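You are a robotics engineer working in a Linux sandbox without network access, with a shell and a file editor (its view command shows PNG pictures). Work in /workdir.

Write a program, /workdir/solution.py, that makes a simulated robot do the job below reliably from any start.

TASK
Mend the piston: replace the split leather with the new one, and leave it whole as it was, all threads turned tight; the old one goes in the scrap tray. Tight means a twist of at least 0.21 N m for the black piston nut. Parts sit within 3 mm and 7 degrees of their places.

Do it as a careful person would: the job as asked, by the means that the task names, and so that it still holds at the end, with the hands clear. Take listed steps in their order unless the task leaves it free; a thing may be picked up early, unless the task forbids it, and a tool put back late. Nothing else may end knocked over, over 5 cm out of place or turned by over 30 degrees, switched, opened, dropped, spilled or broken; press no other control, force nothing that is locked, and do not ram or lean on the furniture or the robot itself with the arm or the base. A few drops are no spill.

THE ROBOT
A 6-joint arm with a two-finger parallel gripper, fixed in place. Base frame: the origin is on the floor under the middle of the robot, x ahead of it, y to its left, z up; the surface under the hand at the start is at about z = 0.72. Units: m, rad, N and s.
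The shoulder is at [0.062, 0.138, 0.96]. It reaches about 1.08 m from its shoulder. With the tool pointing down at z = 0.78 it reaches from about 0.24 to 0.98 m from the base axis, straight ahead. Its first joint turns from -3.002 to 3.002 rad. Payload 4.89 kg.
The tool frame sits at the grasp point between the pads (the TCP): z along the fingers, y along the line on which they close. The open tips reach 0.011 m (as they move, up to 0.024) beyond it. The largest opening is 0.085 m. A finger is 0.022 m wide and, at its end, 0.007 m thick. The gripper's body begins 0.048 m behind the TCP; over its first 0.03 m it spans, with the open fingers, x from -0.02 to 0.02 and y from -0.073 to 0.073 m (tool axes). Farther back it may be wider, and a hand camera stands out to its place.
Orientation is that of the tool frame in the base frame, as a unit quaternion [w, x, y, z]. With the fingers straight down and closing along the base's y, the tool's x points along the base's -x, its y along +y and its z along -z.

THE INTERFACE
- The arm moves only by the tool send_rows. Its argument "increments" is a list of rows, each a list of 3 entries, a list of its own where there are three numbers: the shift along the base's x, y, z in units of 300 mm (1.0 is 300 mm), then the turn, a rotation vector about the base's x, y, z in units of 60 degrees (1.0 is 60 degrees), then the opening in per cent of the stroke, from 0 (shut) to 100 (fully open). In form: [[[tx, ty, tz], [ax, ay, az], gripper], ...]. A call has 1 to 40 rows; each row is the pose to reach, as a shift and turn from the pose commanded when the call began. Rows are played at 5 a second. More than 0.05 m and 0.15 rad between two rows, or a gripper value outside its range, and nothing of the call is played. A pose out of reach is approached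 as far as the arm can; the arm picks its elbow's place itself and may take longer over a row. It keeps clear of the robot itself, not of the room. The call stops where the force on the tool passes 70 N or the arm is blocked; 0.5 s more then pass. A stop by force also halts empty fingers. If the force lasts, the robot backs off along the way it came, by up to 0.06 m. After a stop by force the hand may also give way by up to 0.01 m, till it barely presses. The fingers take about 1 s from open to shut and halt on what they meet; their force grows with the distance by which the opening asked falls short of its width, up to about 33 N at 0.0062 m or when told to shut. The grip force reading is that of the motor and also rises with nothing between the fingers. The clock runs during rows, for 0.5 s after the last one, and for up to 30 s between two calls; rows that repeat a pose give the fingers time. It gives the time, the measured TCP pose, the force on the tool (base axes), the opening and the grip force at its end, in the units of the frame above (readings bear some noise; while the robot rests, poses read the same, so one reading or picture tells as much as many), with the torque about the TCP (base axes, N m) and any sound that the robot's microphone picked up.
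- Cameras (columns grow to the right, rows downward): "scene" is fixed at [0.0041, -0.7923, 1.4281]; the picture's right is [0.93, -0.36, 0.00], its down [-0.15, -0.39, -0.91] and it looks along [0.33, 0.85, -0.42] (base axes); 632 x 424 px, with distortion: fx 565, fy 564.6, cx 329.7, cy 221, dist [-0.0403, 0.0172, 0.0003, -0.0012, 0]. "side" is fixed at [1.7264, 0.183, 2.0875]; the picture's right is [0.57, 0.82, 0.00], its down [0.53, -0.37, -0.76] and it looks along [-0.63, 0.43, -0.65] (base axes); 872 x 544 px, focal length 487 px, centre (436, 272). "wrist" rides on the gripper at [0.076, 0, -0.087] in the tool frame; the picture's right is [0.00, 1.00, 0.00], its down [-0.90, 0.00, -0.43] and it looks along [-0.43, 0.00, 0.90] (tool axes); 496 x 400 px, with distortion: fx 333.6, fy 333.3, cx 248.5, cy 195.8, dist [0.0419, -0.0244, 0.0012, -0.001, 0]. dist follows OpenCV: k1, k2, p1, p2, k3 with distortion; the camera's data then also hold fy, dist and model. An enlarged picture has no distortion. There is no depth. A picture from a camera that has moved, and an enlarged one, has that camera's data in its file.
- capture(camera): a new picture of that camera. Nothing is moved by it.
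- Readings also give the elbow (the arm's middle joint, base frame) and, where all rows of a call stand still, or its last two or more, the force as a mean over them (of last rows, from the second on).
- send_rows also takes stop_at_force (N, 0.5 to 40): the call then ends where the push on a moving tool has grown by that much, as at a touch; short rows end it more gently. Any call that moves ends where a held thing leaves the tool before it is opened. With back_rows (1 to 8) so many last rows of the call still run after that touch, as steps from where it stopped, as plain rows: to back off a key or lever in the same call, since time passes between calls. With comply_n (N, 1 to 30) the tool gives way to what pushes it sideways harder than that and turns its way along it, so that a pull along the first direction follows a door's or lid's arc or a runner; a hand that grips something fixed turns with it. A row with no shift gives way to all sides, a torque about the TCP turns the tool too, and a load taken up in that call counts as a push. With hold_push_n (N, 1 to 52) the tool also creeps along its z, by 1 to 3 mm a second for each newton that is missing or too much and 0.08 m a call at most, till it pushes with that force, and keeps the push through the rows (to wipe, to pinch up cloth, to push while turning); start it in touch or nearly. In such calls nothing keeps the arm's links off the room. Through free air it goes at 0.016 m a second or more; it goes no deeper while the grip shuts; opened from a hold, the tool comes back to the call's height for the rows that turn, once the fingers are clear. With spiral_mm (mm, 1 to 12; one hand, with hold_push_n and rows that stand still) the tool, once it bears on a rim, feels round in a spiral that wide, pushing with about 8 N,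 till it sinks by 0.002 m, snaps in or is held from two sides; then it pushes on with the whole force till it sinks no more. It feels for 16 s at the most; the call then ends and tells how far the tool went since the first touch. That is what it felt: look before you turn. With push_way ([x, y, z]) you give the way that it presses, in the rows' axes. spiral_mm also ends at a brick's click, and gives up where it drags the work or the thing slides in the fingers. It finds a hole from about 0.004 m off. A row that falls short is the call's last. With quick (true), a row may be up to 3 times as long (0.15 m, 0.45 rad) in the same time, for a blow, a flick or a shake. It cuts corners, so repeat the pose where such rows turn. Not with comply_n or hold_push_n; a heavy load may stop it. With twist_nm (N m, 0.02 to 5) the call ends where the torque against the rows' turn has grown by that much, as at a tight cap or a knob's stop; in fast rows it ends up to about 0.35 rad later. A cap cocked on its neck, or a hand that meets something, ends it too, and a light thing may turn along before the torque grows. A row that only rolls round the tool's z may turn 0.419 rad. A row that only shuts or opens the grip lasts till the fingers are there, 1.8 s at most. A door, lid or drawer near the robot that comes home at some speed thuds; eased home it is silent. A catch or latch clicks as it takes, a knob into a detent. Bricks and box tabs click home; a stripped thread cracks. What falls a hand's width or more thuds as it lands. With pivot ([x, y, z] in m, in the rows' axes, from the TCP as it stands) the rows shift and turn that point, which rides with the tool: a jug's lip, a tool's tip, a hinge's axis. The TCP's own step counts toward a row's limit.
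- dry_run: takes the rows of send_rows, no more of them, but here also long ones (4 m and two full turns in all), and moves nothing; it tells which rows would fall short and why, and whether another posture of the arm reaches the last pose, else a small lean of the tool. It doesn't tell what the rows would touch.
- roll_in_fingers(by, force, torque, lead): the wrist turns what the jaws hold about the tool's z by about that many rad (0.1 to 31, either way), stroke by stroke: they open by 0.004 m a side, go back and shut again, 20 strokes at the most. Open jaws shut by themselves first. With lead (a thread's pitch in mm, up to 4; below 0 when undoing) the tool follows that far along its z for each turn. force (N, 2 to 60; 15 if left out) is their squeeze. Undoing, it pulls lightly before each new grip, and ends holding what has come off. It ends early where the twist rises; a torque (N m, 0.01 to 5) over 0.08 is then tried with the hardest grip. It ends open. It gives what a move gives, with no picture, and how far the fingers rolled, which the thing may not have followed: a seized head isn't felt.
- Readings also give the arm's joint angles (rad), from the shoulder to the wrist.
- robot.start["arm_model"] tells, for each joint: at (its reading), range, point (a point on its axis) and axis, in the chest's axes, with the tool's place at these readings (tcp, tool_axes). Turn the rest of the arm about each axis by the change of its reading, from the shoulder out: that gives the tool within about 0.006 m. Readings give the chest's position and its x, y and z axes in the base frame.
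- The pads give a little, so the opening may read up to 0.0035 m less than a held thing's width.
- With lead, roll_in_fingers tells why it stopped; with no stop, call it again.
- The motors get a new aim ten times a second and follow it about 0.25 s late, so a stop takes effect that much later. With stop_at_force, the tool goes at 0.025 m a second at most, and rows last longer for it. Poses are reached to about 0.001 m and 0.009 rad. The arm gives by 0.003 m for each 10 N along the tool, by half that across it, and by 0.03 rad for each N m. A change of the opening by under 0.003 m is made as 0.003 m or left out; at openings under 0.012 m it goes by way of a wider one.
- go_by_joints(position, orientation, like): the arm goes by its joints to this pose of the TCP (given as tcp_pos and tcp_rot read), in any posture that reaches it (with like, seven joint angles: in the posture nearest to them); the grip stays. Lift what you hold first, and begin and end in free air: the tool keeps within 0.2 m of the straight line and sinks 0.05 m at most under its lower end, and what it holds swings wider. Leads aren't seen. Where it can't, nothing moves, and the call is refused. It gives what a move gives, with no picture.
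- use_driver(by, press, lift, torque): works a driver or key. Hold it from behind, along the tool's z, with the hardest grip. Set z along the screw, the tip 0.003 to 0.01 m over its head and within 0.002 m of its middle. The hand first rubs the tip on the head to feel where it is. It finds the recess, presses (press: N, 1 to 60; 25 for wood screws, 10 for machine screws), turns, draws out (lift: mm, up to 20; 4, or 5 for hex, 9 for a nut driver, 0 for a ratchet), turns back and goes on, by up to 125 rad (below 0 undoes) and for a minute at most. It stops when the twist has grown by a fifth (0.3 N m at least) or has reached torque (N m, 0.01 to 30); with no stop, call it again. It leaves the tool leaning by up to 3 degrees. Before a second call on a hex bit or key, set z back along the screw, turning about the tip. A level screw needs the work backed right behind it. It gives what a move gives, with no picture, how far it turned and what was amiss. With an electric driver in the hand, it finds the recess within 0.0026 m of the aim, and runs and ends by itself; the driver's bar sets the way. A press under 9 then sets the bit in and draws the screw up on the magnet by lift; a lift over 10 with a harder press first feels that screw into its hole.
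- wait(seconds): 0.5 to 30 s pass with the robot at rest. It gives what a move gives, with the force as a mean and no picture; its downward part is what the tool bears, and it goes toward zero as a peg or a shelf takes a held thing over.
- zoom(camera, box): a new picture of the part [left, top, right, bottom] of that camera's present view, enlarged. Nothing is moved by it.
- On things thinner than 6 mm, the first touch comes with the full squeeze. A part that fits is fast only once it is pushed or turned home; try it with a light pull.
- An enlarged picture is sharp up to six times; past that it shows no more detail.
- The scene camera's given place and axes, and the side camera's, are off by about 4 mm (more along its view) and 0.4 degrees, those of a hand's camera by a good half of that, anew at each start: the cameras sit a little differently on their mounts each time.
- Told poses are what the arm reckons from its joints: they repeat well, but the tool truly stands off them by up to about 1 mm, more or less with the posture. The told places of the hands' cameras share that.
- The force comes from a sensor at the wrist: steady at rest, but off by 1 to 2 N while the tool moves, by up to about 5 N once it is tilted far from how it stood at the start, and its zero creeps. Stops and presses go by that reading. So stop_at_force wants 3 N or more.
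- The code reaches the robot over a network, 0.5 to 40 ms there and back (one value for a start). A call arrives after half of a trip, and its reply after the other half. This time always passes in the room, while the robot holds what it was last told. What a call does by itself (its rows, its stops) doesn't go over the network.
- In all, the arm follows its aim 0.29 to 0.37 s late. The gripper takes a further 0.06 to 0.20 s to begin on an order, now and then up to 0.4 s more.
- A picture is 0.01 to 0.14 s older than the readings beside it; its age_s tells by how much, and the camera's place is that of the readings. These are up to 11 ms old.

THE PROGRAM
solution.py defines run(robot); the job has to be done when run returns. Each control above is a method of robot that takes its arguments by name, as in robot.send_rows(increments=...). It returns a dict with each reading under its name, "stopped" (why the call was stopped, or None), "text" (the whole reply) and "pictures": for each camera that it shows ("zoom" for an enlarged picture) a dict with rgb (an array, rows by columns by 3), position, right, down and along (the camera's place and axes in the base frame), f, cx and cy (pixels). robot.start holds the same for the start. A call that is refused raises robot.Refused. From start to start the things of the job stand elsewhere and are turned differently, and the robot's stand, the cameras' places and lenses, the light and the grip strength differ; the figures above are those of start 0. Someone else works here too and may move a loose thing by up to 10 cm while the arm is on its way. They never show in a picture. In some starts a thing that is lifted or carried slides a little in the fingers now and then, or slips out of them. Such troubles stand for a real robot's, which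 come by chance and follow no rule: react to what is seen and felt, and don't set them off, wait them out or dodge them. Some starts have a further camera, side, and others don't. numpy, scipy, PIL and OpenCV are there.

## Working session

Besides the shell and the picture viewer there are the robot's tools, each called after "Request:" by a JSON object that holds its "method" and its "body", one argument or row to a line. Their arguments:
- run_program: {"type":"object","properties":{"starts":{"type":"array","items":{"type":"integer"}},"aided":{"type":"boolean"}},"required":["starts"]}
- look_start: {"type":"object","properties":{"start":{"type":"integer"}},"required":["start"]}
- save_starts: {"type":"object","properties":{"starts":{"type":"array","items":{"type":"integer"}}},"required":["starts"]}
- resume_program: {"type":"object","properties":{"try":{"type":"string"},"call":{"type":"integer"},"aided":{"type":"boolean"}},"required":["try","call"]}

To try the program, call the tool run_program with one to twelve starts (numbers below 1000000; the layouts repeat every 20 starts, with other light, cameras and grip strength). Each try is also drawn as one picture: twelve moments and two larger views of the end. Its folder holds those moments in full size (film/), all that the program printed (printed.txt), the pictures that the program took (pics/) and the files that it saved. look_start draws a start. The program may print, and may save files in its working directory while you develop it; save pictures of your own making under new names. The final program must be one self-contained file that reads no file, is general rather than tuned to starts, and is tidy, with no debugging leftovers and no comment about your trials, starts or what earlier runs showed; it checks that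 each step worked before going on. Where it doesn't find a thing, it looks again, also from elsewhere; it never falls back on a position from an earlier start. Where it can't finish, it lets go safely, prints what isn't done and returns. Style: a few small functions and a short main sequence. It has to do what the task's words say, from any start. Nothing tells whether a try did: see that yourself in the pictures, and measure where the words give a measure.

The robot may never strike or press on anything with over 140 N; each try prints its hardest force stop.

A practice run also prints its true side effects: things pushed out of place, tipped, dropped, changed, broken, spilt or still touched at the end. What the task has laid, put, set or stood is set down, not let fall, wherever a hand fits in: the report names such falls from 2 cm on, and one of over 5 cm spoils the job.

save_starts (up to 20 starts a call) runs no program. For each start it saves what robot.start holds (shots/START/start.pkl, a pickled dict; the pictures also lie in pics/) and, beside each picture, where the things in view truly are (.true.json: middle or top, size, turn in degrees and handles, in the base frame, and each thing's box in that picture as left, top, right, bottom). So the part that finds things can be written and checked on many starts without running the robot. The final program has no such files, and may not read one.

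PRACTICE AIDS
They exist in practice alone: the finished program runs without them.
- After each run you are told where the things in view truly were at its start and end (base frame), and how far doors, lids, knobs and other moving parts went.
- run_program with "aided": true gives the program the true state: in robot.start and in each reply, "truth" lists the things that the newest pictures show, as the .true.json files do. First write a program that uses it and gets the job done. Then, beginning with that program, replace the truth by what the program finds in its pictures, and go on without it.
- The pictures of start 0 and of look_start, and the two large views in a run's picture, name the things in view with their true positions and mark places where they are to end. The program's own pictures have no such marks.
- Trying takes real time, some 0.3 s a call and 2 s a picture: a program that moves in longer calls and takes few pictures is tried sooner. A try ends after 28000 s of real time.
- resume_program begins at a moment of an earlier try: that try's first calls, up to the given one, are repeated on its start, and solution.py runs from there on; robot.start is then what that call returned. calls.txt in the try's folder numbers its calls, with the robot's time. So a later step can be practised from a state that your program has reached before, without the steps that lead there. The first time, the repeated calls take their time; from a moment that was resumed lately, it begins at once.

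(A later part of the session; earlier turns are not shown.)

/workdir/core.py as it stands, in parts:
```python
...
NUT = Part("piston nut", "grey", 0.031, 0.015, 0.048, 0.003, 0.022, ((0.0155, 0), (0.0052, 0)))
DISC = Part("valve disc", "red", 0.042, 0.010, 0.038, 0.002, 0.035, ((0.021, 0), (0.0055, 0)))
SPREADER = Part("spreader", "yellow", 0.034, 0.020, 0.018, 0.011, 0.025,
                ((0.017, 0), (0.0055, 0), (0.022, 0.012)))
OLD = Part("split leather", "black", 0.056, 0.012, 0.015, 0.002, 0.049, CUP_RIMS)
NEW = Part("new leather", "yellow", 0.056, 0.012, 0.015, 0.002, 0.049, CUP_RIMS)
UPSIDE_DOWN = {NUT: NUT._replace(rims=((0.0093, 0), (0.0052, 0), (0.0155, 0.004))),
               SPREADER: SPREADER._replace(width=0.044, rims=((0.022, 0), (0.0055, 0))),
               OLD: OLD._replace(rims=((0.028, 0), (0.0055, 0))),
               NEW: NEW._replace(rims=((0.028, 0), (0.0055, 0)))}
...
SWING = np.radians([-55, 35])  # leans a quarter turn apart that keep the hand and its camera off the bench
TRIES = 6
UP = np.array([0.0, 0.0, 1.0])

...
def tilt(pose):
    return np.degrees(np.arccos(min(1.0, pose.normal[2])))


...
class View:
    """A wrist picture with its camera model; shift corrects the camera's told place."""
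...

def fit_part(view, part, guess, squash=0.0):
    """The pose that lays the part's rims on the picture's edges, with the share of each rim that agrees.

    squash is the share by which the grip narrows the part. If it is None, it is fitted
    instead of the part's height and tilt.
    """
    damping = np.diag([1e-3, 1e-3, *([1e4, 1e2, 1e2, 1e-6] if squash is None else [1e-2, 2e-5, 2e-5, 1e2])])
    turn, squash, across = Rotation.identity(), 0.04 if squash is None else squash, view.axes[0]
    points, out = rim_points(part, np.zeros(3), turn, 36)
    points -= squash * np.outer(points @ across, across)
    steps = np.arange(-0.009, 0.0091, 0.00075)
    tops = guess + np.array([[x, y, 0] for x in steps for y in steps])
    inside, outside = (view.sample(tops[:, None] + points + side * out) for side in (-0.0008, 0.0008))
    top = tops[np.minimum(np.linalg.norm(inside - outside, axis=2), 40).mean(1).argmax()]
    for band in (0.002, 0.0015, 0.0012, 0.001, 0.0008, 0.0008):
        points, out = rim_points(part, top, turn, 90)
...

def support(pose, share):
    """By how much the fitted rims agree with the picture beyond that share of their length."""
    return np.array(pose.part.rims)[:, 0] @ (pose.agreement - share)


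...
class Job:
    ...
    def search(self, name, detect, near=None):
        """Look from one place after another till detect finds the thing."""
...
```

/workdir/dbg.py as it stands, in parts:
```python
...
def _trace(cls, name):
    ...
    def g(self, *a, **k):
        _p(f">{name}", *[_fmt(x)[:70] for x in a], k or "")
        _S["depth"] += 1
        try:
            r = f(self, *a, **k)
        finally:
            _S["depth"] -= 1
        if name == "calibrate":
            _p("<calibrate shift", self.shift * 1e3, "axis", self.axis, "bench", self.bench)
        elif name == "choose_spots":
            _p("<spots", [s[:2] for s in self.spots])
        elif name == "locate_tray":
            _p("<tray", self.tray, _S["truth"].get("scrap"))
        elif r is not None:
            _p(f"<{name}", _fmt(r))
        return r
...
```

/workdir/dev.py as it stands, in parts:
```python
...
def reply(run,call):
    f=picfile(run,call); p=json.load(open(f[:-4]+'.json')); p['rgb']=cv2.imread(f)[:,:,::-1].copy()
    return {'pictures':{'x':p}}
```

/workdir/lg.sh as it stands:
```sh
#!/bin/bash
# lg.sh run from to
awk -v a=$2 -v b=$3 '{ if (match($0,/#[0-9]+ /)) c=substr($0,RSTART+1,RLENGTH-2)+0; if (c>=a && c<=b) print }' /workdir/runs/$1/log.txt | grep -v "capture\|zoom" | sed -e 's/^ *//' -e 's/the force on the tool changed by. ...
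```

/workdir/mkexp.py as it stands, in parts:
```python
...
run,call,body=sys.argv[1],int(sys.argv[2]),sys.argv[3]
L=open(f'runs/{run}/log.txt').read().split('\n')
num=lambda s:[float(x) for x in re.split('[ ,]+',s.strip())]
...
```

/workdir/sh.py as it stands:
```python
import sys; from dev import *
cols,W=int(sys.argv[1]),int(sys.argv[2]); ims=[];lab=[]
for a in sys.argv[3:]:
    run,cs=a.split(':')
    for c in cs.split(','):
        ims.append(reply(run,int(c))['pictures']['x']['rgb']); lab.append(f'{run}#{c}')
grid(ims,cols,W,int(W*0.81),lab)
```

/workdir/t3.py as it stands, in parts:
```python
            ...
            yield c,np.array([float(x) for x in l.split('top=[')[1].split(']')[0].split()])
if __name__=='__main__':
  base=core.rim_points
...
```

```bash
cd /workdir && ./lg.sh 030_start33 77 112 190 | head -60; ./lg.sh 030_start34 130 150 190 | head -40; grep "capture\|zoom" runs/030_start33/calls.txt | awk '$1>77 && $1<112' | tr '\n' ';';  grep "capture\|zoom" runs/030_start34/calls.txt | awk '$1>130 && $1<160' | tr '\n' ';'
```

```text
#77 r10  t=304 p=[0.5392, 0.2679, 0.7763] yaw=0.00 lean=[-0.002 -0.004] F=[0.4, 0.6, -0.1] Mz=0.01 op=0.054 gf=0.0 DROP: the held thing left the tool
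#78 wait0 {'seconds': 0.5} t=305 p=[0.5392, 0.2678, 0.7761] yaw=0.00 lean=[-0.002 -0.004] F=[0.4, 0.6, -0.1] Mz=0.0 op=0.054 gf=0.1 
>let_go valve disc 
#79 r4  t=306 p=[0.5392, 0.2678, 0.7761] yaw=0.00 lean=[-0.002 -0.004] F=[0.3, 0.4, -0.1] Mz=0.0 op=0.054 gf=0.1 
#80 r4  t=308 p=[0.5389, 0.2677, 0.83] yaw=0.00 lean=[-0.002 -0.004] F=[-0.1, 0.3, -0.3] Mz=-0.02 op=0.054 gf=0.1 
<set_down True
>locate valve disc 
#81 r2  t=309 p=[0.5387, 0.2677, 0.83] yaw=0.00 lean=[0.004 0.002] F=[0.1, 0.0, -0.6] Mz=-0.04 op=0.0853 gf=0.0 
fit valve disc guess=[0.5392 0.2678 0.7301] top=[0.5423 0.2691 0.7286] n=[1.8 3.8] agree=0.43 sq=-0.000 err(mm)=[-60.9  -6.2 -12.4] truetilt=38 [0.4 0.5]
fit valve disc guess=[0.6091 0.2762 0.7301] top=[0.6211 0.2737 0.7145] n=[-6.5 -6.6] agree=0.32 sq=0.000 err(mm)=[ 18.7  -0.8 -26.5] truetilt=38 [0.3 0.4]
>search valve disc detect [0.5392 0.2678] 
#85 r8  t=311 p=[0.479, 0.2679, 1.0495] yaw=0.00 lean=[0.006 0.002] F=[-0.2, 0.3, 0.3] Mz=-0.01 op=0.0853 gf=0.1 
fit valve disc guess=[0.6067 0.2774 0.7301] top=[0.6112 0.2739 0.7244] n=[-7.3 -0.3] agree=0.29 sq=0.000 err(mm)=[  8.8  -1.1 -16.6] truetilt=38 [0.2 0.5]
fit valve disc guess=[0.7427 0.5434 0.7301] top=[0.7439 0.5485 0.7262] n=[ 1.7 -0.6] agree=0.37 sq=0.000 err(mm)=[140.8 273.6 -14.8] truetilt=38 [0.4 0.3]
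fit valve disc guess=[0.7303 0.2701 0.7681] top=[0.7268 0.2705 0.7639] n=[ 0.3 -0.1] agree=0.37 sq=0.000 err(mm)=[123.8  -4.5  22.9] truetilt=38 [0.3 0.7]
#90 r3  t=313 p=[0.4199, 0.2505, 1.0502] yaw=0.00 lean=[ 0.    -0.002] F=[-0.1, 0.2, -0.5] Mz=-0.01 op=0.0853 gf=0.1 
fit valve disc guess=[0.6083 0.2776 0.7301] top=[0.617  0.2736 0.7163] n=[-4.5 -9.6] agree=0.33 sq=0.000 err(mm)=[ 14.4  -0.5 -24.6] truetilt=38 [0.3 0.4]
fit valve disc guess=[0.7303 0.2701 0.7681] top=[0.7266 0.2704 0.763 ] n=[ 0.5 -1.1] agree=0.45 sq=0.000 err(mm)=[123.5  -4.5  22. ] truetilt=38 [0.4 0.8]
#94 r5  t=314 p=[0.57, 0.2496, 1.0494] yaw=0.00 lean=[-0.002  0.002] F=[-1.0, -0.6, -0.2] Mz=-0.01 op=0.0853 gf=0.1 
fit valve disc guess=[0.6063 0.2766 0.7301] top=[0.6038 0.2732 0.7359] n=[-9.1 20.1] agree=0.57 sq=0.000 err(mm)=[ 1.6 -3.5 -4.7] truetilt=38 [0.5 0.9]
fit valve disc guess=[0.7303 0.2701 0.7681] top=[0.7287 0.2702 0.7624] n=[1.9 0.8] agree=0.41 sq=0.000 err(mm)=[125.5  -4.8  21.4] truetilt=38 [0.3 0.8]
#98 r9  t=317 p=[0.4195, 0.5, 1.05] yaw=0.00 lean=[0.    0.002] F=[-0.4, -0.1, -0.2] Mz=-0.01 op=0.0853 gf=0.0 
fit valve disc guess=[0.6084 0.2743 0.7301] top=[0.6044 0.2752 0.7301] n=[ 0.  -0.2] agree=0.38 sq=0.000 err(mm)=[  1.4   0.2 -10.9] truetilt=38 [0.4 0.3]
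fit valve disc guess=[0.7303 0.2701 0.7681] top=[0.725  0.2621 0.7647] n=[-2.3 -0. ] agree=0.35 sq=0.000 err(mm)=[122.2 -12.9  23.7] truetilt=38 [0.3 0.4]
#102 r5  t=319 p=[0.5699, 0.4998, 1.0495] yaw=0.00 lean=[-0.002  0.002] F=[0.0, 0.3, -0.3] Mz=-0.01 op=0.0853 gf=0.0 
fit valve disc guess=[0.6066 0.2746 0.7301] top=[0.6057 0.2745 0.7278] n=[-4.6  1.6] agree=0.30 sq=0.000 err(mm)=[  3.1  -0.6 -13.2] truetilt=38 [0.3 0.4]
fit valve disc guess=[0.7303 0.2701 0.7681] top=[0.729  0.2728 0.7618] n=[ 0.7 -1.6] agree=0.42 sq=0.000 err(mm)=[126.   -2.1  20.8] truetilt=38 [0.3 0.8]
#106 r9  t=322 p=[0.7201, 0.2496, 1.0507] yaw=0.00 lean=[0.    0.004] F=[-0.8, 0.4, -0.6] Mz=-0.01 op=0.0853 gf=0.0 
fit valve disc guess=[0.7303 0.2701 0.7681] top=[0.7273 0.2696 0.7642] n=[0.1 0.1] agree=0.86 sq=0.000 err(mm)=[124.3  -5.4  23.2] truetilt=38 [1.  0.3]
<search Pose(valve disc [0.7273 0.2696 0.7642] tilt 0.2)
#109 r8  t=324 p=[0.7276, 0.2697, 0.7999] yaw=0.00 lean=[0.    0.002] F=[-0.7, -0.1, 0.0] Mz=0.01 op=0.0853 gf=0.0 
fit valve disc guess=[0.7273 0.2696 0.7642] top=[0.7297 0.2708 0.7594] n=[-1.9  1.2] agree=0.37 sq=0.000 err(mm)=[126.8  -4.3  18.4] truetilt=38 [0.3 0.7]
fit valve disc guess=[0.7303 0.2701 0.7681] top=[0.7368 0.2703 0.7588] n=[-5.   0.6] agree=0.39 sq=0.000 err(mm)=[134.2  -4.8  17.8] truetilt=38 [0.3 0.7]
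>search valve disc detect [0.7273 0.2696] 
#130 r15  t=350 p=[0.6543, -0.0173, 0.7729] yaw=-0.52 lean=[ 0.006 -0.002] F=[0.2, 0.9, 0.6] Mz=0.01 op=0.0642 gf=0.0 DROP: the held thing left the tool
#131 wait0 {'seconds': 0.5} t=351 p=[0.6543, -0.0168, 0.7728] yaw=-0.52 lean=[ 0.004 -0.001] F=[0.3, 0.5, 0.3] Mz=0.01 op=0.0642 gf=0.1 
>let_go split leather 
#132 r4  t=352 p=[0.6543, -0.0168, 0.7728] yaw=-0.52 lean=[ 0.004 -0.001] F=[0.3, 0.7, 0.1] Mz=0.01 op=0.0684 gf=0.0 
#133 r4  t=354 p=[0.654, -0.0168, 0.8307] yaw=-0.52 lean=[-0.001 -0.002] F=[0.2, 0.3, 0.3] Mz=0.01 op=0.0684 gf=0.0 
>locate split leather 
#134 r3  t=355 p=[0.6536, -0.0167, 0.8806] yaw=-0.52 lean=[-0.001 -0.002] F=[-0.1, 0.3, 0.4] Mz=-0.02 op=0.0688 gf=0.0 
#135 r5  t=356 p=[0.6544, -0.0169, 0.8803] yaw=-0.00 lean=[-0.    -0.002] F=[-0.1, -0.1, -0.2] Mz=0.0 op=0.0688 gf=0.0 
#136 r3  t=358 p=[0.6542, -0.0168, 0.8303] yaw=-0.00 lean=[-0.    -0.002] F=[0.2, 0.0, 0.6] Mz=0.03 op=0.0851 gf=0.0 
fit split leather guess=[ 0.6543 -0.0168  0.732 ] top=[ 0.6603 -0.0094  0.732 ] n=[2.8 1.2] agree=0.37 sq=0.000 err(mm)=[-21.  -55.5 -14. ] truetilt=37 [0.4 0.3 0.4]
flipfit split leather guess=[ 0.6543 -0.0168  0.732 ] top=[ 0.6532 -0.0084  0.741 ] n=[1.8 3.3] agree=0.39 sq=-0.000 err(mm)=[-28.  -54.7  -5. ] truetilt=37 [0.3 0.8]
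fit split leather guess=[0.686  0.0469 0.732 ] top=[0.6848 0.0442 0.7325] n=[-1.1  3.8] agree=0.36 sq=-0.000 err(mm)=[  3.9  -2.2 -13.5] truetilt=37 [0.4 0.3 0.4]
flipfit split leather guess=[0.686  0.0469 0.732 ] top=[0.6805 0.0407 0.7317] n=[ 2.1 -1.2] agree=0.39 sq=0.000 err(mm)=[ -0.7  -5.2 -14.3] truetilt=37 [0.4 0.4]
fit split leather guess=[ 0.824  -0.1731  0.732 ] top=[ 0.8255 -0.1762  0.7302] n=[-0.  -0.4] agree=0.37 sq=0.000 err(mm)=[ 144.5 -222.1  -15.8] truetilt=37 [0.4 0.3 0.5]
flipfit split leather guess=[ 0.824  -0.1731  0.732 ] top=[ 0.8194 -0.1695  0.7287] n=[-0.8  1.3] agree=0.46 sq=0.000 err(mm)=[ 138.5 -215.7  -17.3] truetilt=37 [0.5 0.4]
fit split leather guess=[0.826  0.1389 0.732 ] top=[0.8153 0.1285 0.734 ] n=[0.4 0.7] agree=0.30 sq=0.000 err(mm)=[134.3  82.4 -12. ] truetilt=37 [0.4 0.2 0.4]
flipfit split leather guess=[0.826  0.1389 0.732 ] top=[0.8169 0.1297 0.7327] n=[0.2 0.2] agree=0.40 sq=0.000 err(mm)=[135.9  83.6 -13.3] truetilt=37 [0.4 0.3]
fit split leather guess=[ 0.75   -0.1291  0.732 ] top=[ 0.7494 -0.1304  0.7247] n=[-3.2  1. ] agree=0.33 sq=0.000 err(mm)=[  68.7 -176.5  -21.3] truetilt=37 [0.3 0.3 0.3]
flipfit split leather guess=[ 0.75   -0.1291  0.732 ] top=[ 0.7455 -0.1399  0.7281] n=[-0.7 -1.3] agree=0.32 sq=0.000 err(mm)=[  64.5 -185.8  -17.9] truetilt=37 [0.3 0.3]
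>search split leather detect [ 0.6543 -0.0168] 
#143 r8  t=360 p=[0.5944, -0.0165, 1.0503] yaw=0.01 lean=[-0.004  0.004] F=[0.3, 0.0, 0.9] Mz=0.01 op=0.0851 gf=0.0 
fit split leather guess=[0.6856 0.0475 0.732 ] top=[0.6867 0.0455 0.7317] n=[2.  3.3] agree=0.36 sq=0.000 err(mm)=[  5.5  -0.8 -14.3] truetilt=37 [0.4 0.3 0.5]
flipfit split leather guess=[0.6856 0.0475 0.732 ] top=[0.6816 0.0423 0.736 ] n=[-0.1  9. ] agree=0.37 sq=-0.000 err(mm)=[ 0.6 -4.7 -9.9] truetilt=37 [0.4 0.4]
fit split leather guess=[ 0.8256 -0.2185  0.732 ] top=[ 0.8256 -0.2219  0.728 ] n=[0.6 0.6] agree=0.31 sq=0.000 err(mm)=[ 144.5 -268.   -18. ] truetilt=37 [0.3 0.3 0.3]
flipfit split leather guess=[ 0.8256 -0.2185  0.732 ] top=[ 0.8279 -0.2238  0.7298] n=[-0.6  0.2] agree=0.31 sq=0.000 err(mm)=[ 147.  -269.8  -16.2] truetilt=37 [0.3 0.3]
fit split leather guess=[ 0.9116 -0.0885  0.732 ] top=[ 0.9205 -0.0853  0.7257] n=[-0.5 -0.1] agree=0.39 sq=0.000 err(mm)=[ 239.6 -131.3  -20.3] truetilt=37 [0.3 0.5 0.3]
flipfit split leather guess=[ 0.9116 -0.0885  0.732 ] top=[ 0.911  -0.0811  0.7366] n=[ 0.8 -1.9] agree=0.36 sq=-0.000 err(mm)=[ 230.  -126.9   -9.4] truetilt=37 [0.4 0.4]
fit split leather guess=[0.8536 0.1895 0.732 ] top=[0.8471 0.182  0.7331] n=[-0.   0.6] agree=0.24 sq=-0.000 err(mm)=[166.1 135.9 -12.9] truetilt=37 [0.3 0.2 0.3]
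flipfit split leather guess=[0.8536 0.1895 0.732 ] top=[0.8603 0.1859 0.7283] n=[-0.7 -0.9] agree=0.34 sq=0.000 err(mm)=[179.3 140.  -17.7] truetilt=37 [0.4 0.3]
fit split leather guess=[0.7807 0.3196 0.747 ] top=[0.7856 0.3219 0.7416] n=[-2.4 -0.5] agree=0.30 sq=0.000 err(mm)=[104.9 276.   -4.4] truetilt=37 [0.2 0.4 0.4]
#150 r2  t=362 p=[0.5697, -0.0002, 1.0497] yaw=0.01 lean=[-0.004  0.002] F=[0.1, -0.1, 0.3] Mz=0.01 op=0.0851 gf=0.1 
82 308.7 s capture;83 308.7 s zoom;84 308.8 s zoom;86 311.1 s capture;87 311.2 s zoom;88 311.2 s zoom;89 311.2 s zoom;91 312.6 s capture;92 312.6 s zoom;93 312.7 s zoom;95 314.4 s capture;96 314.5 s zoom;97 314.5 s zoom;99 317.1 s capture;100 317.1 s zoom;101 317.1 s zoom;103 318.9 s capture;104 318.9 s zoom;105 319.0 s zoom;107 321.5 s capture;108 321.6 s zoom;110 323.9 s capture;111 323.9 s zoom;137 357.7 s capture;138 357.7 s zoom;139 357.8 s zoom;140 357.8 s zoom;141 357.9 s zoom;142 357.9 s zoom;144 360.2 s capture;145 360.2 s zoom;146 360.3 s zoom;147 360.3 s zoom;148 360.4 s zoom;149 360.4 s zoom;151 361.5 s capture;152 361.6 s zoom;153 361.6 s zoom;154 361.6 s zoom;155 361.7 s zoom;156 361.7 s zoom;158 363.4 s capture;159 363.4 s zoom;
```

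```bash
cd /workdir && python sh.py 3 420 030_start33:82,84,96 030_start34:137,139,145
```

```text
(no output)
```

View /tmp/m.png

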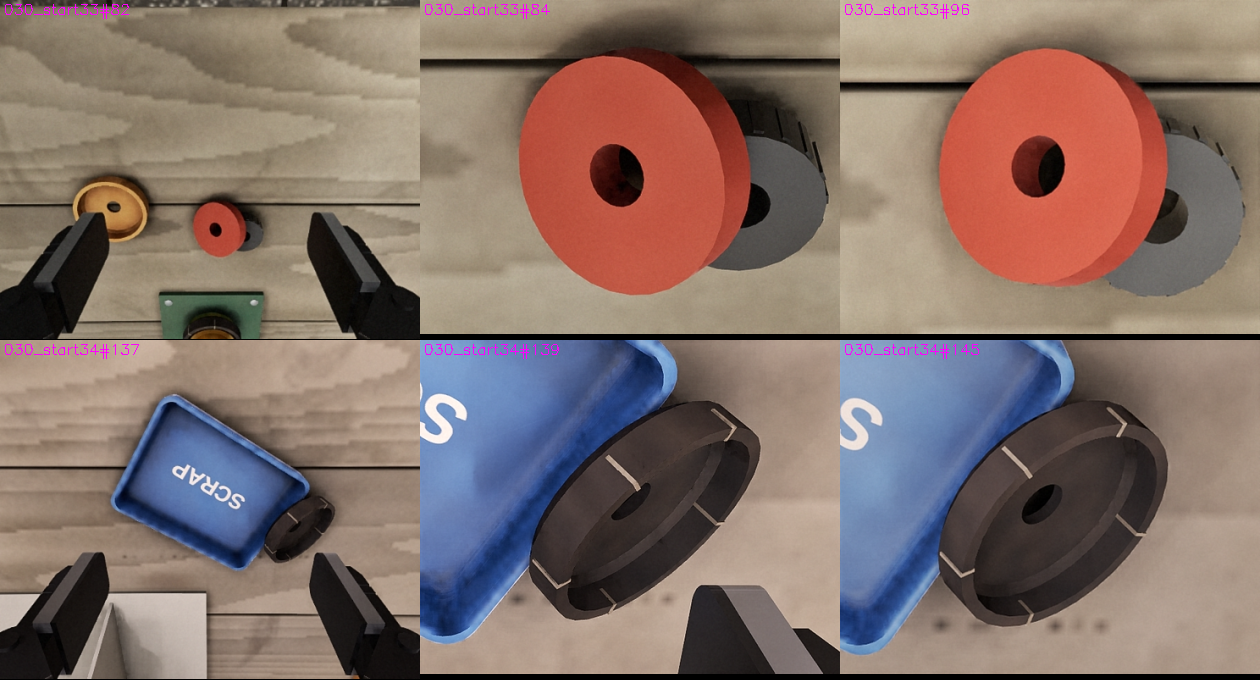

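```bash
cd /workdir && cp core.py core_v5.py && python - <<'E'
import re
s=open('core.py').read()
s=s.replace('''def fit_part(view, part, guess, squash=0.0):''','''def fit_part(view, part, guess, squash=0.0, turn=FLAT):''')
s=s.replace('''    turn, squash, across = Rotation.identity(), 0.04 if squash is None else squash, view.axes[0]''','''    squash, across = 0.04 if squash is None else squash, view.axes[0]''')
s=s.replace('''TRIES = 6
''','''FLAT = Rotation.identity()
LEANING = [Rotation.from_euler("xz", [lean, way], degrees=True) for lean in (22, 40) for way in range(0, 360, 30)]
TRIES = 6
''')
s=s.replace('''def support(pose, share):''','''def fit_leaning(view, part, guess):
    """The best fit for a part that leans on something, whose top would be at guess if it lay flat."""
    sight, poses = guess - view.eye, []
    for turn in LEANING:
        normal = turn.apply(UP)
        rise = part.width / 2 * np.hypot(*normal[:2]) + part.height * (normal[2] / 2 - 1)
        poses.append(fit_part(view, part, guess + sight * rise / sight[2] + part.height / 2 * normal, turn=turn))
    return max(poses, key=lambda pose: support(pose, 0.6))


def support(pose, share):''')
open('core.py','w').write(s)
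E
cat > t5.py <<'E'
import core,re,sys,time,numpy as np
from dev import *
from core import *
np.set_printoptions(precision=4,suppress=True)
def cases(run,a,b):
    c=0; L=open(f'runs/{run}/log.txt').read().split('\n')
    sh=[l for l in L if '<calibrate' in l][0]; sh=np.array([float(x) for x in sh.split('shift [')[1].split(']')[0].split()])/1e3
    for l in L:
        m=re.search(r'#(\d+) ',l)
        if m: c=int(m.group(1))
        s=l.strip()
        if s.startswith('fit') and a<=c<=b:
            g=np.array([float(x) for x in s.split('guess=[')[1].split(']')[0].split()]); name=s[4:].split(' guess')[0]
            t=np.array([float(x) for x in s.split('top=[')[1].split(']')[0].split()]); n=np.radians([float(x) for x in s.split(' n=[')[1].split(']')[0].split()])
            e=np.array([float(x) for x in s.split('err(mm)=[')[1].split(']')[0].split()])/1e3
            p=[p for p in (NUT,DISC,SPREADER,OLD,NEW) if p.name==name][0]
            true=t-p.height/2*np.r_[n,1]-e
            yield c,View(reply(run,c),sh),p,g,true
if __name__=='__main__':
  for run,a,b in (('030_start33',83,125),('030_start34',138,175)):
    for c,v,p,g,true in cases(run,a,b):
        if g[2]>0.745: continue
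        for q in [p]+([UPSIDE_DOWN[p]] if p in UPSIDE_DOWN else []):
            t0=time.time(); o=fit_leaning(v,q,g)
            d=np.linalg.norm((g-true)[:2])
            if d<0.03 or support(o,0.5)>0: print(run,c,'flip' if q is not p else '    ','d%.3f'%d,'err',((o.top-p.height/2*o.normal-true)*1e3).round(1),'tilt %.0f'%tilt(o),o.normal[:2].round(2),o.agreement.round(2),'sup %.4f'%support(o,0.6),'%.1fs'%(time.time()-t0))
E
python t5.py
```

```text
030_start33 84      d0.006 err [0.6 0.6 0.2] tilt 38 [-0.32 -0.53] [0.99 1.  ] sup 0.0104 0.3s
030_start33 87      d0.004 err [ 1.6  0.6 -0.5] tilt 38 [-0.32 -0.53] [0.99 1.  ] sup 0.0104 0.3s
030_start33 92      d0.006 err [ 1.4  0.6 -0.4] tilt 38 [-0.32 -0.53] [0.99 1.  ] sup 0.0104 0.3s
030_start33 96      d0.004 err [1.3 0.6 0.4] tilt 39 [-0.32 -0.54] [0.99 1.  ] sup 0.0104 0.3s
030_start33 100      d0.005 err [ 2.   0.1 -0.4] tilt 38 [-0.32 -0.53] [0.98 1.  ] sup 0.0101 0.3s
030_start33 104      d0.004 err [ 1.2  0.7 -0.1] tilt 39 [-0.32 -0.53] [0.97 1.  ] sup 0.0099 0.3s
030_start33 115      d0.003 err [ 1.2  1.1 -1.2] tilt 38 [-0.32 -0.53] [1. 1.] sup 0.0106 0.3s
030_start33 122      d0.002 err [ 1.3  0.6 -0.2] tilt 38 [-0.32 -0.53] [1. 1.] sup 0.0106 0.3s
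030_start33 125      d0.002 err [0.7 0.6 0. ] tilt 39 [-0.32 -0.53] [0.99 1.  ] sup 0.0104 0.3s
030_start34 139      d0.005 err [-4.7 -9.3 -0.7] tilt 35 [-0.01 -0.57] [0.41 0.4  0.48] sup -0.0109 0.5s
030_start34 139 flip d0.005 err [-2.1 -4.9 -7.5] tilt 37 [0.31 0.51] [0.54 0.68] sup -0.0011 0.3s
030_start34 145      d0.005 err [ 2.  -0.6 -0.3] tilt 37 [0.32 0.51] [0.91 0.98 1.  ] sup 0.0203 0.5s
030_start34 145 flip d0.005 err [-1.  -5.3 -7. ] tilt 37 [0.32 0.51] [0.63 1.  ] sup 0.0031 0.3s
030_start34 152      d0.006 err [ 2.  -0.8 -0.1] tilt 37 [0.32 0.51] [0.92 1.   0.99] sup 0.0211 0.4s
030_start34 152 flip d0.006 err [-0.7 -5.4 -7.4] tilt 37 [0.31 0.51] [0.66 0.99] sup 0.0037 0.3s
030_start34 159      d0.003 err [ 1.6 -0.1 -0.7] tilt 37 [0.31 0.51] [0.93 0.98 1.  ] sup 0.0209 0.5s
030_start34 159 flip d0.003 err [-1.2 -4.7 -7.8] tilt 37 [0.31 0.51] [0.57 1.  ] sup 0.0013 0.3s
030_start34 163      d0.011 err [ 0.4 -7.7 -4.9] tilt 19 [-0.   -0.32] [0.43 0.3  0.42] sup -0.0131 0.5s
030_start34 163 flip d0.011 err [ 2.2  0.1 -1. ] tilt 39 [0.32 0.54] [0.48 0.22] sup -0.0055 0.4s
030_start34 169      d0.007 err [-5.5 -0.1 -0.8] tilt 40 [-0.54 -0.34] [0.44 0.37 0.44] sup -0.0110 0.5s
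030_start34 169 flip d0.007 err [-0.4  7.4 -1.4] tilt 23 [-0.4   0.03] [0.44 0.48] sup -0.0050 0.3s
030_start34 175      d0.012 err [ 1.4 -1.1 -0.4] tilt 37 [0.31 0.51] [0.9  0.97 0.97] sup 0.0195 0.5s
030_start34 175 flip d0.012 err [-1.4 -5.7 -7.5] tilt 37 [0.31 0.51] [0.56 0.97] sup 0.0008 0.3s
```

```bash
cd /workdir && cat > t6.py <<'E'
from t5 import *
from multiprocessing import Pool
def job(run):
    out=[];n=0
    for c,v,p,g,true in cases(run,20,1000):
        if g[2]>0.742: continue
        pose=fit_part(v,p,g)
        if support(pose,0.6)>0: continue
        n+=1
        for q in [p]+([UPSIDE_DOWN[p]] if p in UPSIDE_DOWN else []):
            o=fit_leaning(v,q,g); d=np.linalg.norm((g-true)[:2])
            if support(o,0.55)>0: out.append(' '.join(str(x) for x in (run,c,p.name,'flip' if q is not p else '    ','d%.3f'%d,'err',((o.top-p.height/2*o.normal-true)*1e3).round(1),'tilt %.0f'%tilt(o),o.agreement.round(2),'sup %.4f'%support(o,0.6))))
    return n,out
for n,o in Pool(4).map(job,[f'030_start{i}' for i in range(32,40)]): print(n); print('\n'.join(x for x in o if not ('start33' in x and 'd0.00' in x) and not ('start34' in x and ('d0.00' in x or 'd0.01' in x))))
E
nproc; time python t6.py
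```

```text
2
8
030_start32 124 spreader flip d0.001 err [ 4.2 -0.4 -3.2] tilt 39 [0.64 0.4 ] sup -0.0001
22

52

6

8
030_start36 138 split leather flip d0.002 err [ 2.3 -0.  -0.8] tilt 40 [0.61 0.48] sup -0.0004
030_start36 139 split leather flip d0.008 err [ 2.4  0.1 -0.9] tilt 40 [0.66 0.5 ] sup 0.0010
45
030_start37 97 spreader flip d0.001 err [ 4.7 -0.1 -4.1] tilt 36 [0.6  0.39] sup -0.0012
030_start37 102 spreader flip d0.098 err [94.5 40.2 -8.2] tilt 51 [0.87 0.24] sup 0.0039
9
030_start38 131 split leather flip d0.000 err [ 1.3  0.2 -1.1] tilt 40 [0.7  0.54] sup 0.0025
030_start38 132 split leather flip d0.007 err [ 1.3  0.2 -1.2] tilt 40 [0.62 0.58] sup 0.0005
61
030_start39 150 split leather      d0.003 err [-0.1  0.7 -0.2] tilt 8 [0.63 0.59 0.83] sup 0.0019
030_start39 150 split leather flip d0.003 err [ 1.7  0.7 -2.7] tilt 32 [0.62 0.56] sup 0.0004
030_start39 151 split leather      d0.004 err [-0.2  0.6 -0.2] tilt 8 [0.67 0.61 0.83] sup 0.0034
030_start39 151 split leather flip d0.004 err [ 1.8  0.6 -3.2] tilt 31 [0.61 0.56] sup 0.0001
real	1m29.518s
user	2m23.587s
sys	0m16.045s
```

```bash
cd /workdir && ./lg.sh 030_start36 130 146 170 | grep -v "^#.* r[0-9]"; echo; ./lg.sh 030_start38 124 138 170 | grep -v "^#.* r[0-9]"; echo; ./lg.sh 030_start39 143 158 170 | grep -v "^#.* r[0-9]"; python sh.py 3 420 030_start36:138 030_start38:131 030_start39:150
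```

```text
<pick True
>scrap split leather 
#133 wait0 {'seconds': 0.5} t=341 p=[0.7306, 0.2203, 0.8032] yaw=0.00 lean=[0.    0.002] F=[-0.1, 0.2, 0.0] Mz=0.0 op=0.0653 gf=0.0 
>let_go split leather 
>locate split leather 
fit split leather guess=[0.7306 0.2203 0.7325] top=[0.7399 0.2201 0.7299] n=[-0.3  0.5] agree=0.59 sq=0.000 err(mm)=[ 10.9   0.  -17.1] truetilt=0 [0.9 0.3 0.3]
flipfit split leather guess=[0.7306 0.2203 0.7325] top=[0.7318 0.2194 0.7342] n=[ 1.5 -0.8] agree=0.37 sq=0.000 err(mm)=[  2.7  -0.5 -12.8] truetilt=0 [0.4 0.3]
fit split leather guess=[0.737  0.2194 0.7325] top=[0.7399 0.2201 0.73  ] n=[-0.3  0.5] agree=0.58 sq=0.000 err(mm)=[ 10.9   0.  -17. ] truetilt=0 [0.9 0.3 0.3]
flipfit split leather guess=[0.737  0.2194 0.7325] top=[0.7399 0.2201 0.73  ] n=[-0.3  0.5] agree=0.83 sq=0.000 err(mm)=[ 11.   0. -17.] truetilt=0 [0.9 0.4]
fit split leather guess=[0.857  0.0914 0.7325] top=[0.855  0.0962 0.7349] n=[1.9 0.2] agree=0.29 sq=0.000 err(mm)=[ 125.8 -123.9  -12.1] truetilt=0 [0.3 0.3 0.3]
flipfit split leather guess=[0.857  0.0914 0.7325] top=[0.8498 0.0949 0.7352] n=[ 0.2 -0.6] agree=0.34 sq=-0.000 err(mm)=[ 120.8 -125.   -11.8] truetilt=0 [0.4 0.2]
fit split leather guess=[0.855  0.3494 0.7325] top=[0.8496 0.3453 0.7335] n=[ 1.1 -0.4] agree=0.28 sq=-0.000 err(mm)=[120.5 125.3 -13.5] truetilt=0 [0.3 0.2 0.3]
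flipfit split leather guess=[0.855  0.3494 0.7325] top=[0.8458 0.3434 0.7395] n=[1.3 2.3] agree=0.36 sq=-0.000 err(mm)=[116.6 123.1  -7.4] truetilt=0 [0.4 0.3]
fit split leather guess=[0.7306 0.2203 0.7475] top=[0.73   0.22   0.7474] n=[-0.3  0.5] agree=0.87 sq=-0.000 err(mm)=[ 1.  -0.   0.4] truetilt=0 [0.9 0.9 0.5]
<locate Pose(split leather [0.73   0.22   0.7474] tilt 0.6)
>in_tray split leather Pose(split leather [0.73   0.22   0.7474] tilt 0.6) 
<in_tray False
>pick split leather Pose(split leather [0.73   0.22   0.7474] tilt 0.6) 
<pick True
>scrap split leather 

<pick True
>scrap split leather 
#126 wait0 {'seconds': 0.5} t=341 p=[0.7302, 0.2694, 0.8023] yaw=-0.01 lean=[ 0.004 -0.   ] F=[-0.1, 0.1, 0.0] Mz=-0.01 op=0.0648 gf=0.1 
>let_go split leather 
>locate split leather 
fit split leather guess=[0.7302 0.2694 0.7316] top=[0.7399 0.2694 0.7289] n=[ 0.  -0.1] agree=0.56 sq=-0.000 err(mm)=[  9.9   0.4 -18.1] truetilt=0 [0.9 0.3 0.2]
flipfit split leather guess=[0.7302 0.2694 0.7316] top=[0.7301 0.2691 0.7377] n=[5.  0.4] agree=0.44 sq=0.000 err(mm)=[-0.4  0.1 -9.2] truetilt=0 [0.4 0.6]
fit split leather guess=[0.7371 0.2692 0.7316] top=[0.74   0.2694 0.7289] n=[-0.1 -0.1] agree=0.55 sq=-0.000 err(mm)=[ 10.    0.4 -18.1] truetilt=0 [0.9 0.3 0.2]
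flipfit split leather guess=[0.7371 0.2692 0.7316] top=[0.7302 0.2691 0.7374] n=[4.9 0.4] agree=0.40 sq=0.000 err(mm)=[-0.3  0.1 -9.6] truetilt=0 [0.4 0.6]
fit split leather guess=[0.8531 0.3992 0.7316] top=[0.8603 0.4016 0.7295] n=[ 0.  -0.7] agree=0.22 sq=0.000 err(mm)=[130.3 132.7 -17.5] truetilt=0 [0.2 0.3 0.2]
flipfit split leather guess=[0.8531 0.3992 0.7316] top=[0.846  0.3908 0.733 ] n=[ 0.9 -0.4] agree=0.27 sq=-0.000 err(mm)=[115.9 121.9 -14. ] truetilt=0 [0.3 0.3]
fit split leather guess=[0.8571 0.1372 0.7316] top=[0.85   0.1405 0.7318] n=[-0.1  1.3] agree=0.25 sq=-0.000 err(mm)=[ 120.1 -128.6  -15.2] truetilt=0 [0.3 0.2 0.2]
flipfit split leather guess=[0.8571 0.1372 0.7316] top=[0.8541 0.136  0.7299] n=[0.1 1.6] agree=0.28 sq=0.000 err(mm)=[ 124.1 -133.2  -17.1] truetilt=0 [0.3 0.1]
fit split leather guess=[0.8391 0.1552 0.7316] top=[0.8482 0.1475 0.7279] n=[-1.8  1.7] agree=0.22 sq=-0.000 err(mm)=[ 118.4 -121.7  -19.1] truetilt=0 [0.2 0.2 0.4]
flipfit split leather guess=[0.8391 0.1552 0.7316] top=[0.8355 0.1536 0.7279] n=[-0.1 -0.7] agree=0.19 sq=0.000 err(mm)=[ 105.5 -115.3  -19.1] truetilt=0 [0.2 0.4]
fit split leather guess=[0.7304 0.2695 0.7466] top=[0.7306 0.2692 0.7463] n=[ 0.1 -0.1] agree=0.86 sq=0.000 err(mm)=[ 0.5  0.2 -0.7] truetilt=0 [0.9 0.9 0.6]
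<locate Pose(split leather [0.7306 0.2692 0.7463] tilt 0.1)
>in_tray split leather Pose(split leather [0.7306 0.2692 0.7463] tilt 0.1) 
<in_tray False
>pick split leather Pose(split leather [0.7306 0.2692 0.7463] tilt 0.1) 

fit split leather guess=[0.6942 0.0891 0.7322] top=[0.7035 0.0977 0.733 ] n=[ 2.2 -0.4] agree=0.39 sq=-0.000 err(mm)=[-20.8 -53.2 -11. ] truetilt=0 [0.4 0.4 0.3]
flipfit split leather guess=[0.6942 0.0891 0.7322] top=[0.7043 0.0869 0.7289] n=[-2.8 -0.1] agree=0.38 sq=-0.000 err(mm)=[-19.4 -64.1 -15.1] truetilt=0 [0.4 0.4]
fit split leather guess=[0.7297 0.1548 0.7322] top=[0.73   0.1572 0.7328] n=[0.4 3.2] agree=0.47 sq=0.000 err(mm)=[  6.    5.9 -11.2] truetilt=0 [0.6 0.4 0.2]
flipfit split leather guess=[0.7297 0.1548 0.7322] top=[0.7245 0.152  0.735 ] n=[-0.  -0.4] agree=0.69 sq=-0.000 err(mm)=[ 0.5  1.  -9. ] truetilt=0 [0.6 1. ]
fit split leather guess=[0.7261 0.153  0.7322] top=[0.7293 0.1522 0.7277] n=[-4.8  3.4] agree=0.46 sq=-0.000 err(mm)=[  5.8   0.9 -16.2] truetilt=0 [0.6 0.3 0.5]
flipfit split leather guess=[0.7261 0.153  0.7322] top=[0.7236 0.1516 0.7362] n=[6.3 3.6] agree=0.50 sq=0.000 err(mm)=[-1.   0.2 -7.8] truetilt=0 [0.5 0.7]
fit split leather guess=[0.7277 0.1502 0.7322] top=[0.7293 0.1517 0.7277] n=[-5.   0.9] agree=0.50 sq=-0.000 err(mm)=[  5.8   0.6 -16.3] truetilt=0 [0.6 0.4 0.5]
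flipfit split leather guess=[0.7277 0.1502 0.7322] top=[0.7244 0.1516 0.7349] n=[-0.3 -0.2] agree=0.60 sq=-0.000 err(mm)=[ 0.4  0.6 -9.1] truetilt=0 [0.5 1. ]
fit split leather guess=[0.8957 0.3082 0.7322] top=[0.899  0.3092 0.7317] n=[0.4 0.2] agree=0.32 sq=0.000 err(mm)=[174.9 158.2 -12.3] truetilt=0 [0.3 0.3 0.3]
flipfit split leather guess=[0.8957 0.3082 0.7322] top=[0.8867 0.2996 0.7349] n=[0.2 0.4] agree=0.35 sq=-0.000 err(mm)=[162.7 148.6  -9.1] truetilt=0 [0.4 0.3]
fit split leather guess=[ 0.8977 -0.0038  0.7322] top=[0.8962 0.0009 0.7343] n=[1.2 0.2] agree=0.37 sq=-0.000 err(mm)=[ 172.1 -150.1   -9.7] truetilt=0 [0.4 0.4 0.4]
flipfit split leather guess=[ 0.8977 -0.0038  0.7322] top=[ 0.8948 -0.0028  0.7333] n=[1.5 2.6] agree=0.39 sq=-0.000 err(mm)=[ 170.6 -154.   -10.7] truetilt=0 [0.4 0.4]
fit split leather guess=[0.78   0.2699 0.7472] top=[0.7802 0.2705 0.7449] n=[-0.6 -2.1] agree=0.33 sq=-0.000 err(mm)=[ 56.2 119.7   0.9] truetilt=0 [0.3 0.3 0.4]
>search split leather detect [0.7261 0.153 ] 
fit split leather guess=[0.7252 0.1504 0.7322] top=[0.7238 0.1523 0.7433] n=[ 0.3 -0.1] agree=0.94 sq=-0.000 err(mm)=[-0.2  1.3 -0.7] truetilt=0 [0.9 1.  0.9]
flipfit split leather guess=[0.7252 0.1504 0.7322] top=[0.7239 0.1523 0.734 ] n=[-0.1 -0.1] agree=0.64 sq=-0.000 err(mm)=[ -0.1   1.3 -10. ] truetilt=0 [0.6 0.9]
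<search Pose(split leather [0.7238 0.1523 0.7433] tilt 0.3)
```

View /tmp/m.png

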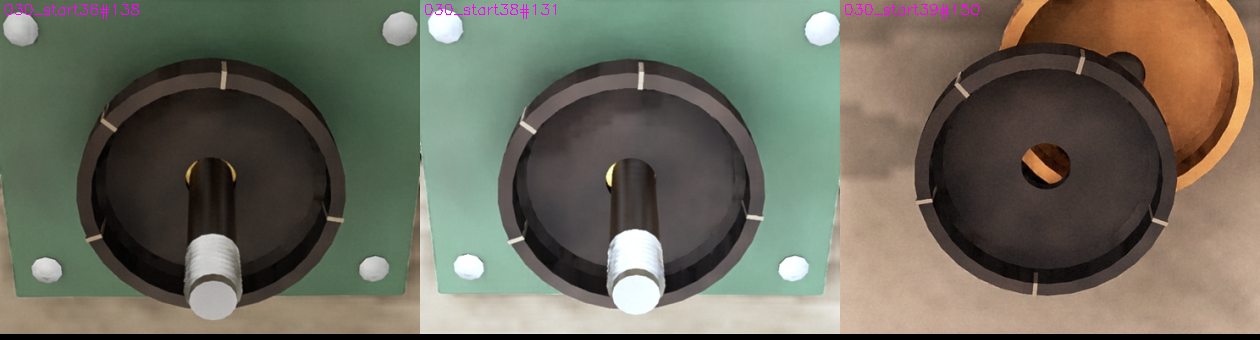

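```bash
cd /workdir && cat runs/01[89]_*/log.txt runs/02*/log.txt runs/030*/log.txt | grep flipfit | python -c "
import sys,re,numpy as np
for l in sys.stdin:
    e=np.array([float(x) for x in l.split('err(mm)=[')[1].split(']')[0].split()]) if 'err' in l else None
    a=np.array([float(x) for x in l.rsplit('[',1)[1].split(']')[0].split()])
    if a.min()>=0.5 and float(re.search(r'agree=([\d.]+)',l).group(1))>0.6: print(l.strip()[8:22],e,a,re.search(r'truetilt=\S+',l).group(0) if e is not None else '')
" | sort | uniq | head -70; echo; cat runs/018_*/log.txt | grep " fit" | python -c "
import sys,re,numpy as np,collections
D=collections.defaultdict(list)
for l in sys.stdin:
    if 'err' not in l: continue
    e=np.array([float(x) for x in l.split('err(mm)=[')[1].split(']')[0].split()])
    z=float(l.split('top=[')[1].split(']')[0].split()[2])
    if np.abs(e).max()<4 and z<0.745: D[l.strip()[4:].split(' guess')[0]].append(float(re.search(r'agree=([\d.]+)',l).group(1)))
for k,v in D.items(): print(k,len(v),np.percentile(v,[0,5,25,50]))
"
```

```text
new leather gu [  1.    0.2 -12.7] [0.6 1. ] truetilt=0
new leather gu [  2.1  -0.8 -11.3] [0.6 1. ] truetilt=0
new leather gu [  3.    0.2 -13.5] [0.6 1. ] truetilt=0
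new leather gu [  3.1  -0.6 -13.2] [0.6 1. ] truetilt=0
new leather gu [  3.2   0.1 -12.4] [0.6 0.8] truetilt=0
new leather gu [  3.2  -0.3 -15.1] [0.6 0.9] truetilt=0
new leather gu [  3.6   0.8 -14.4] [0.6 1. ] truetilt=0
new leather gu [  3.8  -0.7 -12.7] [0.6 1. ] truetilt=0
new leather gu [  4.1   0.3 -14.4] [0.6 0.9] truetilt=0
new leather gu [  4.3   1.4 -13.5] [0.6 0.9] truetilt=0
new leather gu [  4.4   0.3 -13.6] [0.6 1. ] truetilt=0
new leather gu [  4.5  -0.5 -12.6] [0.6 0.8] truetilt=0
new leather gu [  5.2   0.6 -15.2] [0.6 0.9] truetilt=0
new leather gu [ -0.8   0.8 -10.4] [0.5 1. ] truetilt=0
new leather gu [ 4.5 -3.6 -7.6] [0.5 1. ] truetilt=0
new leather gu [-0.2 -0.  -9.2] [0.5 1. ] truetilt=0
new leather gu [-2.4  1.8 -7.7] [0.6 1. ] truetilt=0
split leather  [  2.9   1.1 -13. ] [0.6 1. ] truetilt=0
split leather  [  3.6  -0.1 -15.1] [0.6 0.7] truetilt=0
split leather  [  3.9   0.8 -14.9] [0.6 0.8] truetilt=0
split leather  [  4.4   0.4 -16. ] [0.6 0.8] truetilt=0
split leather  [  4.8   0.4 -15.1] [0.6 0.8] truetilt=0
split leather  [ -0.1   1.3 -10. ] [0.6 0.9] truetilt=0
split leather  [ 0.5  1.  -9. ] [0.6 1. ] truetilt=0
spreader guess [  1.5 149.    0.5] [  1.5 149.    0.5] truetilt=180
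spreader guess [  1.6 149.1   0.5] [  1.6 149.1   0.5] truetilt=180
spreader guess [  2.  148.4   0.5] [  2.  148.4   0.5] truetilt=180
spreader guess [ 90.5  38.7 -28.7] [0.7 0.7] truetilt=0
spreader guess [ 93.8  40.1 -27.5] [0.7 0.7] truetilt=0

piston nut 36 [0.78   0.7875 0.8375 0.865 ]
valve disc 48 [0.82  0.837 0.985 1.   ]
spreader 52 [0.66   0.72   0.8475 0.865 ]
split leather 15 [0.86  0.888 0.92  0.93 ]
new leather 51 [0.85  0.885 0.975 0.99 ]
```

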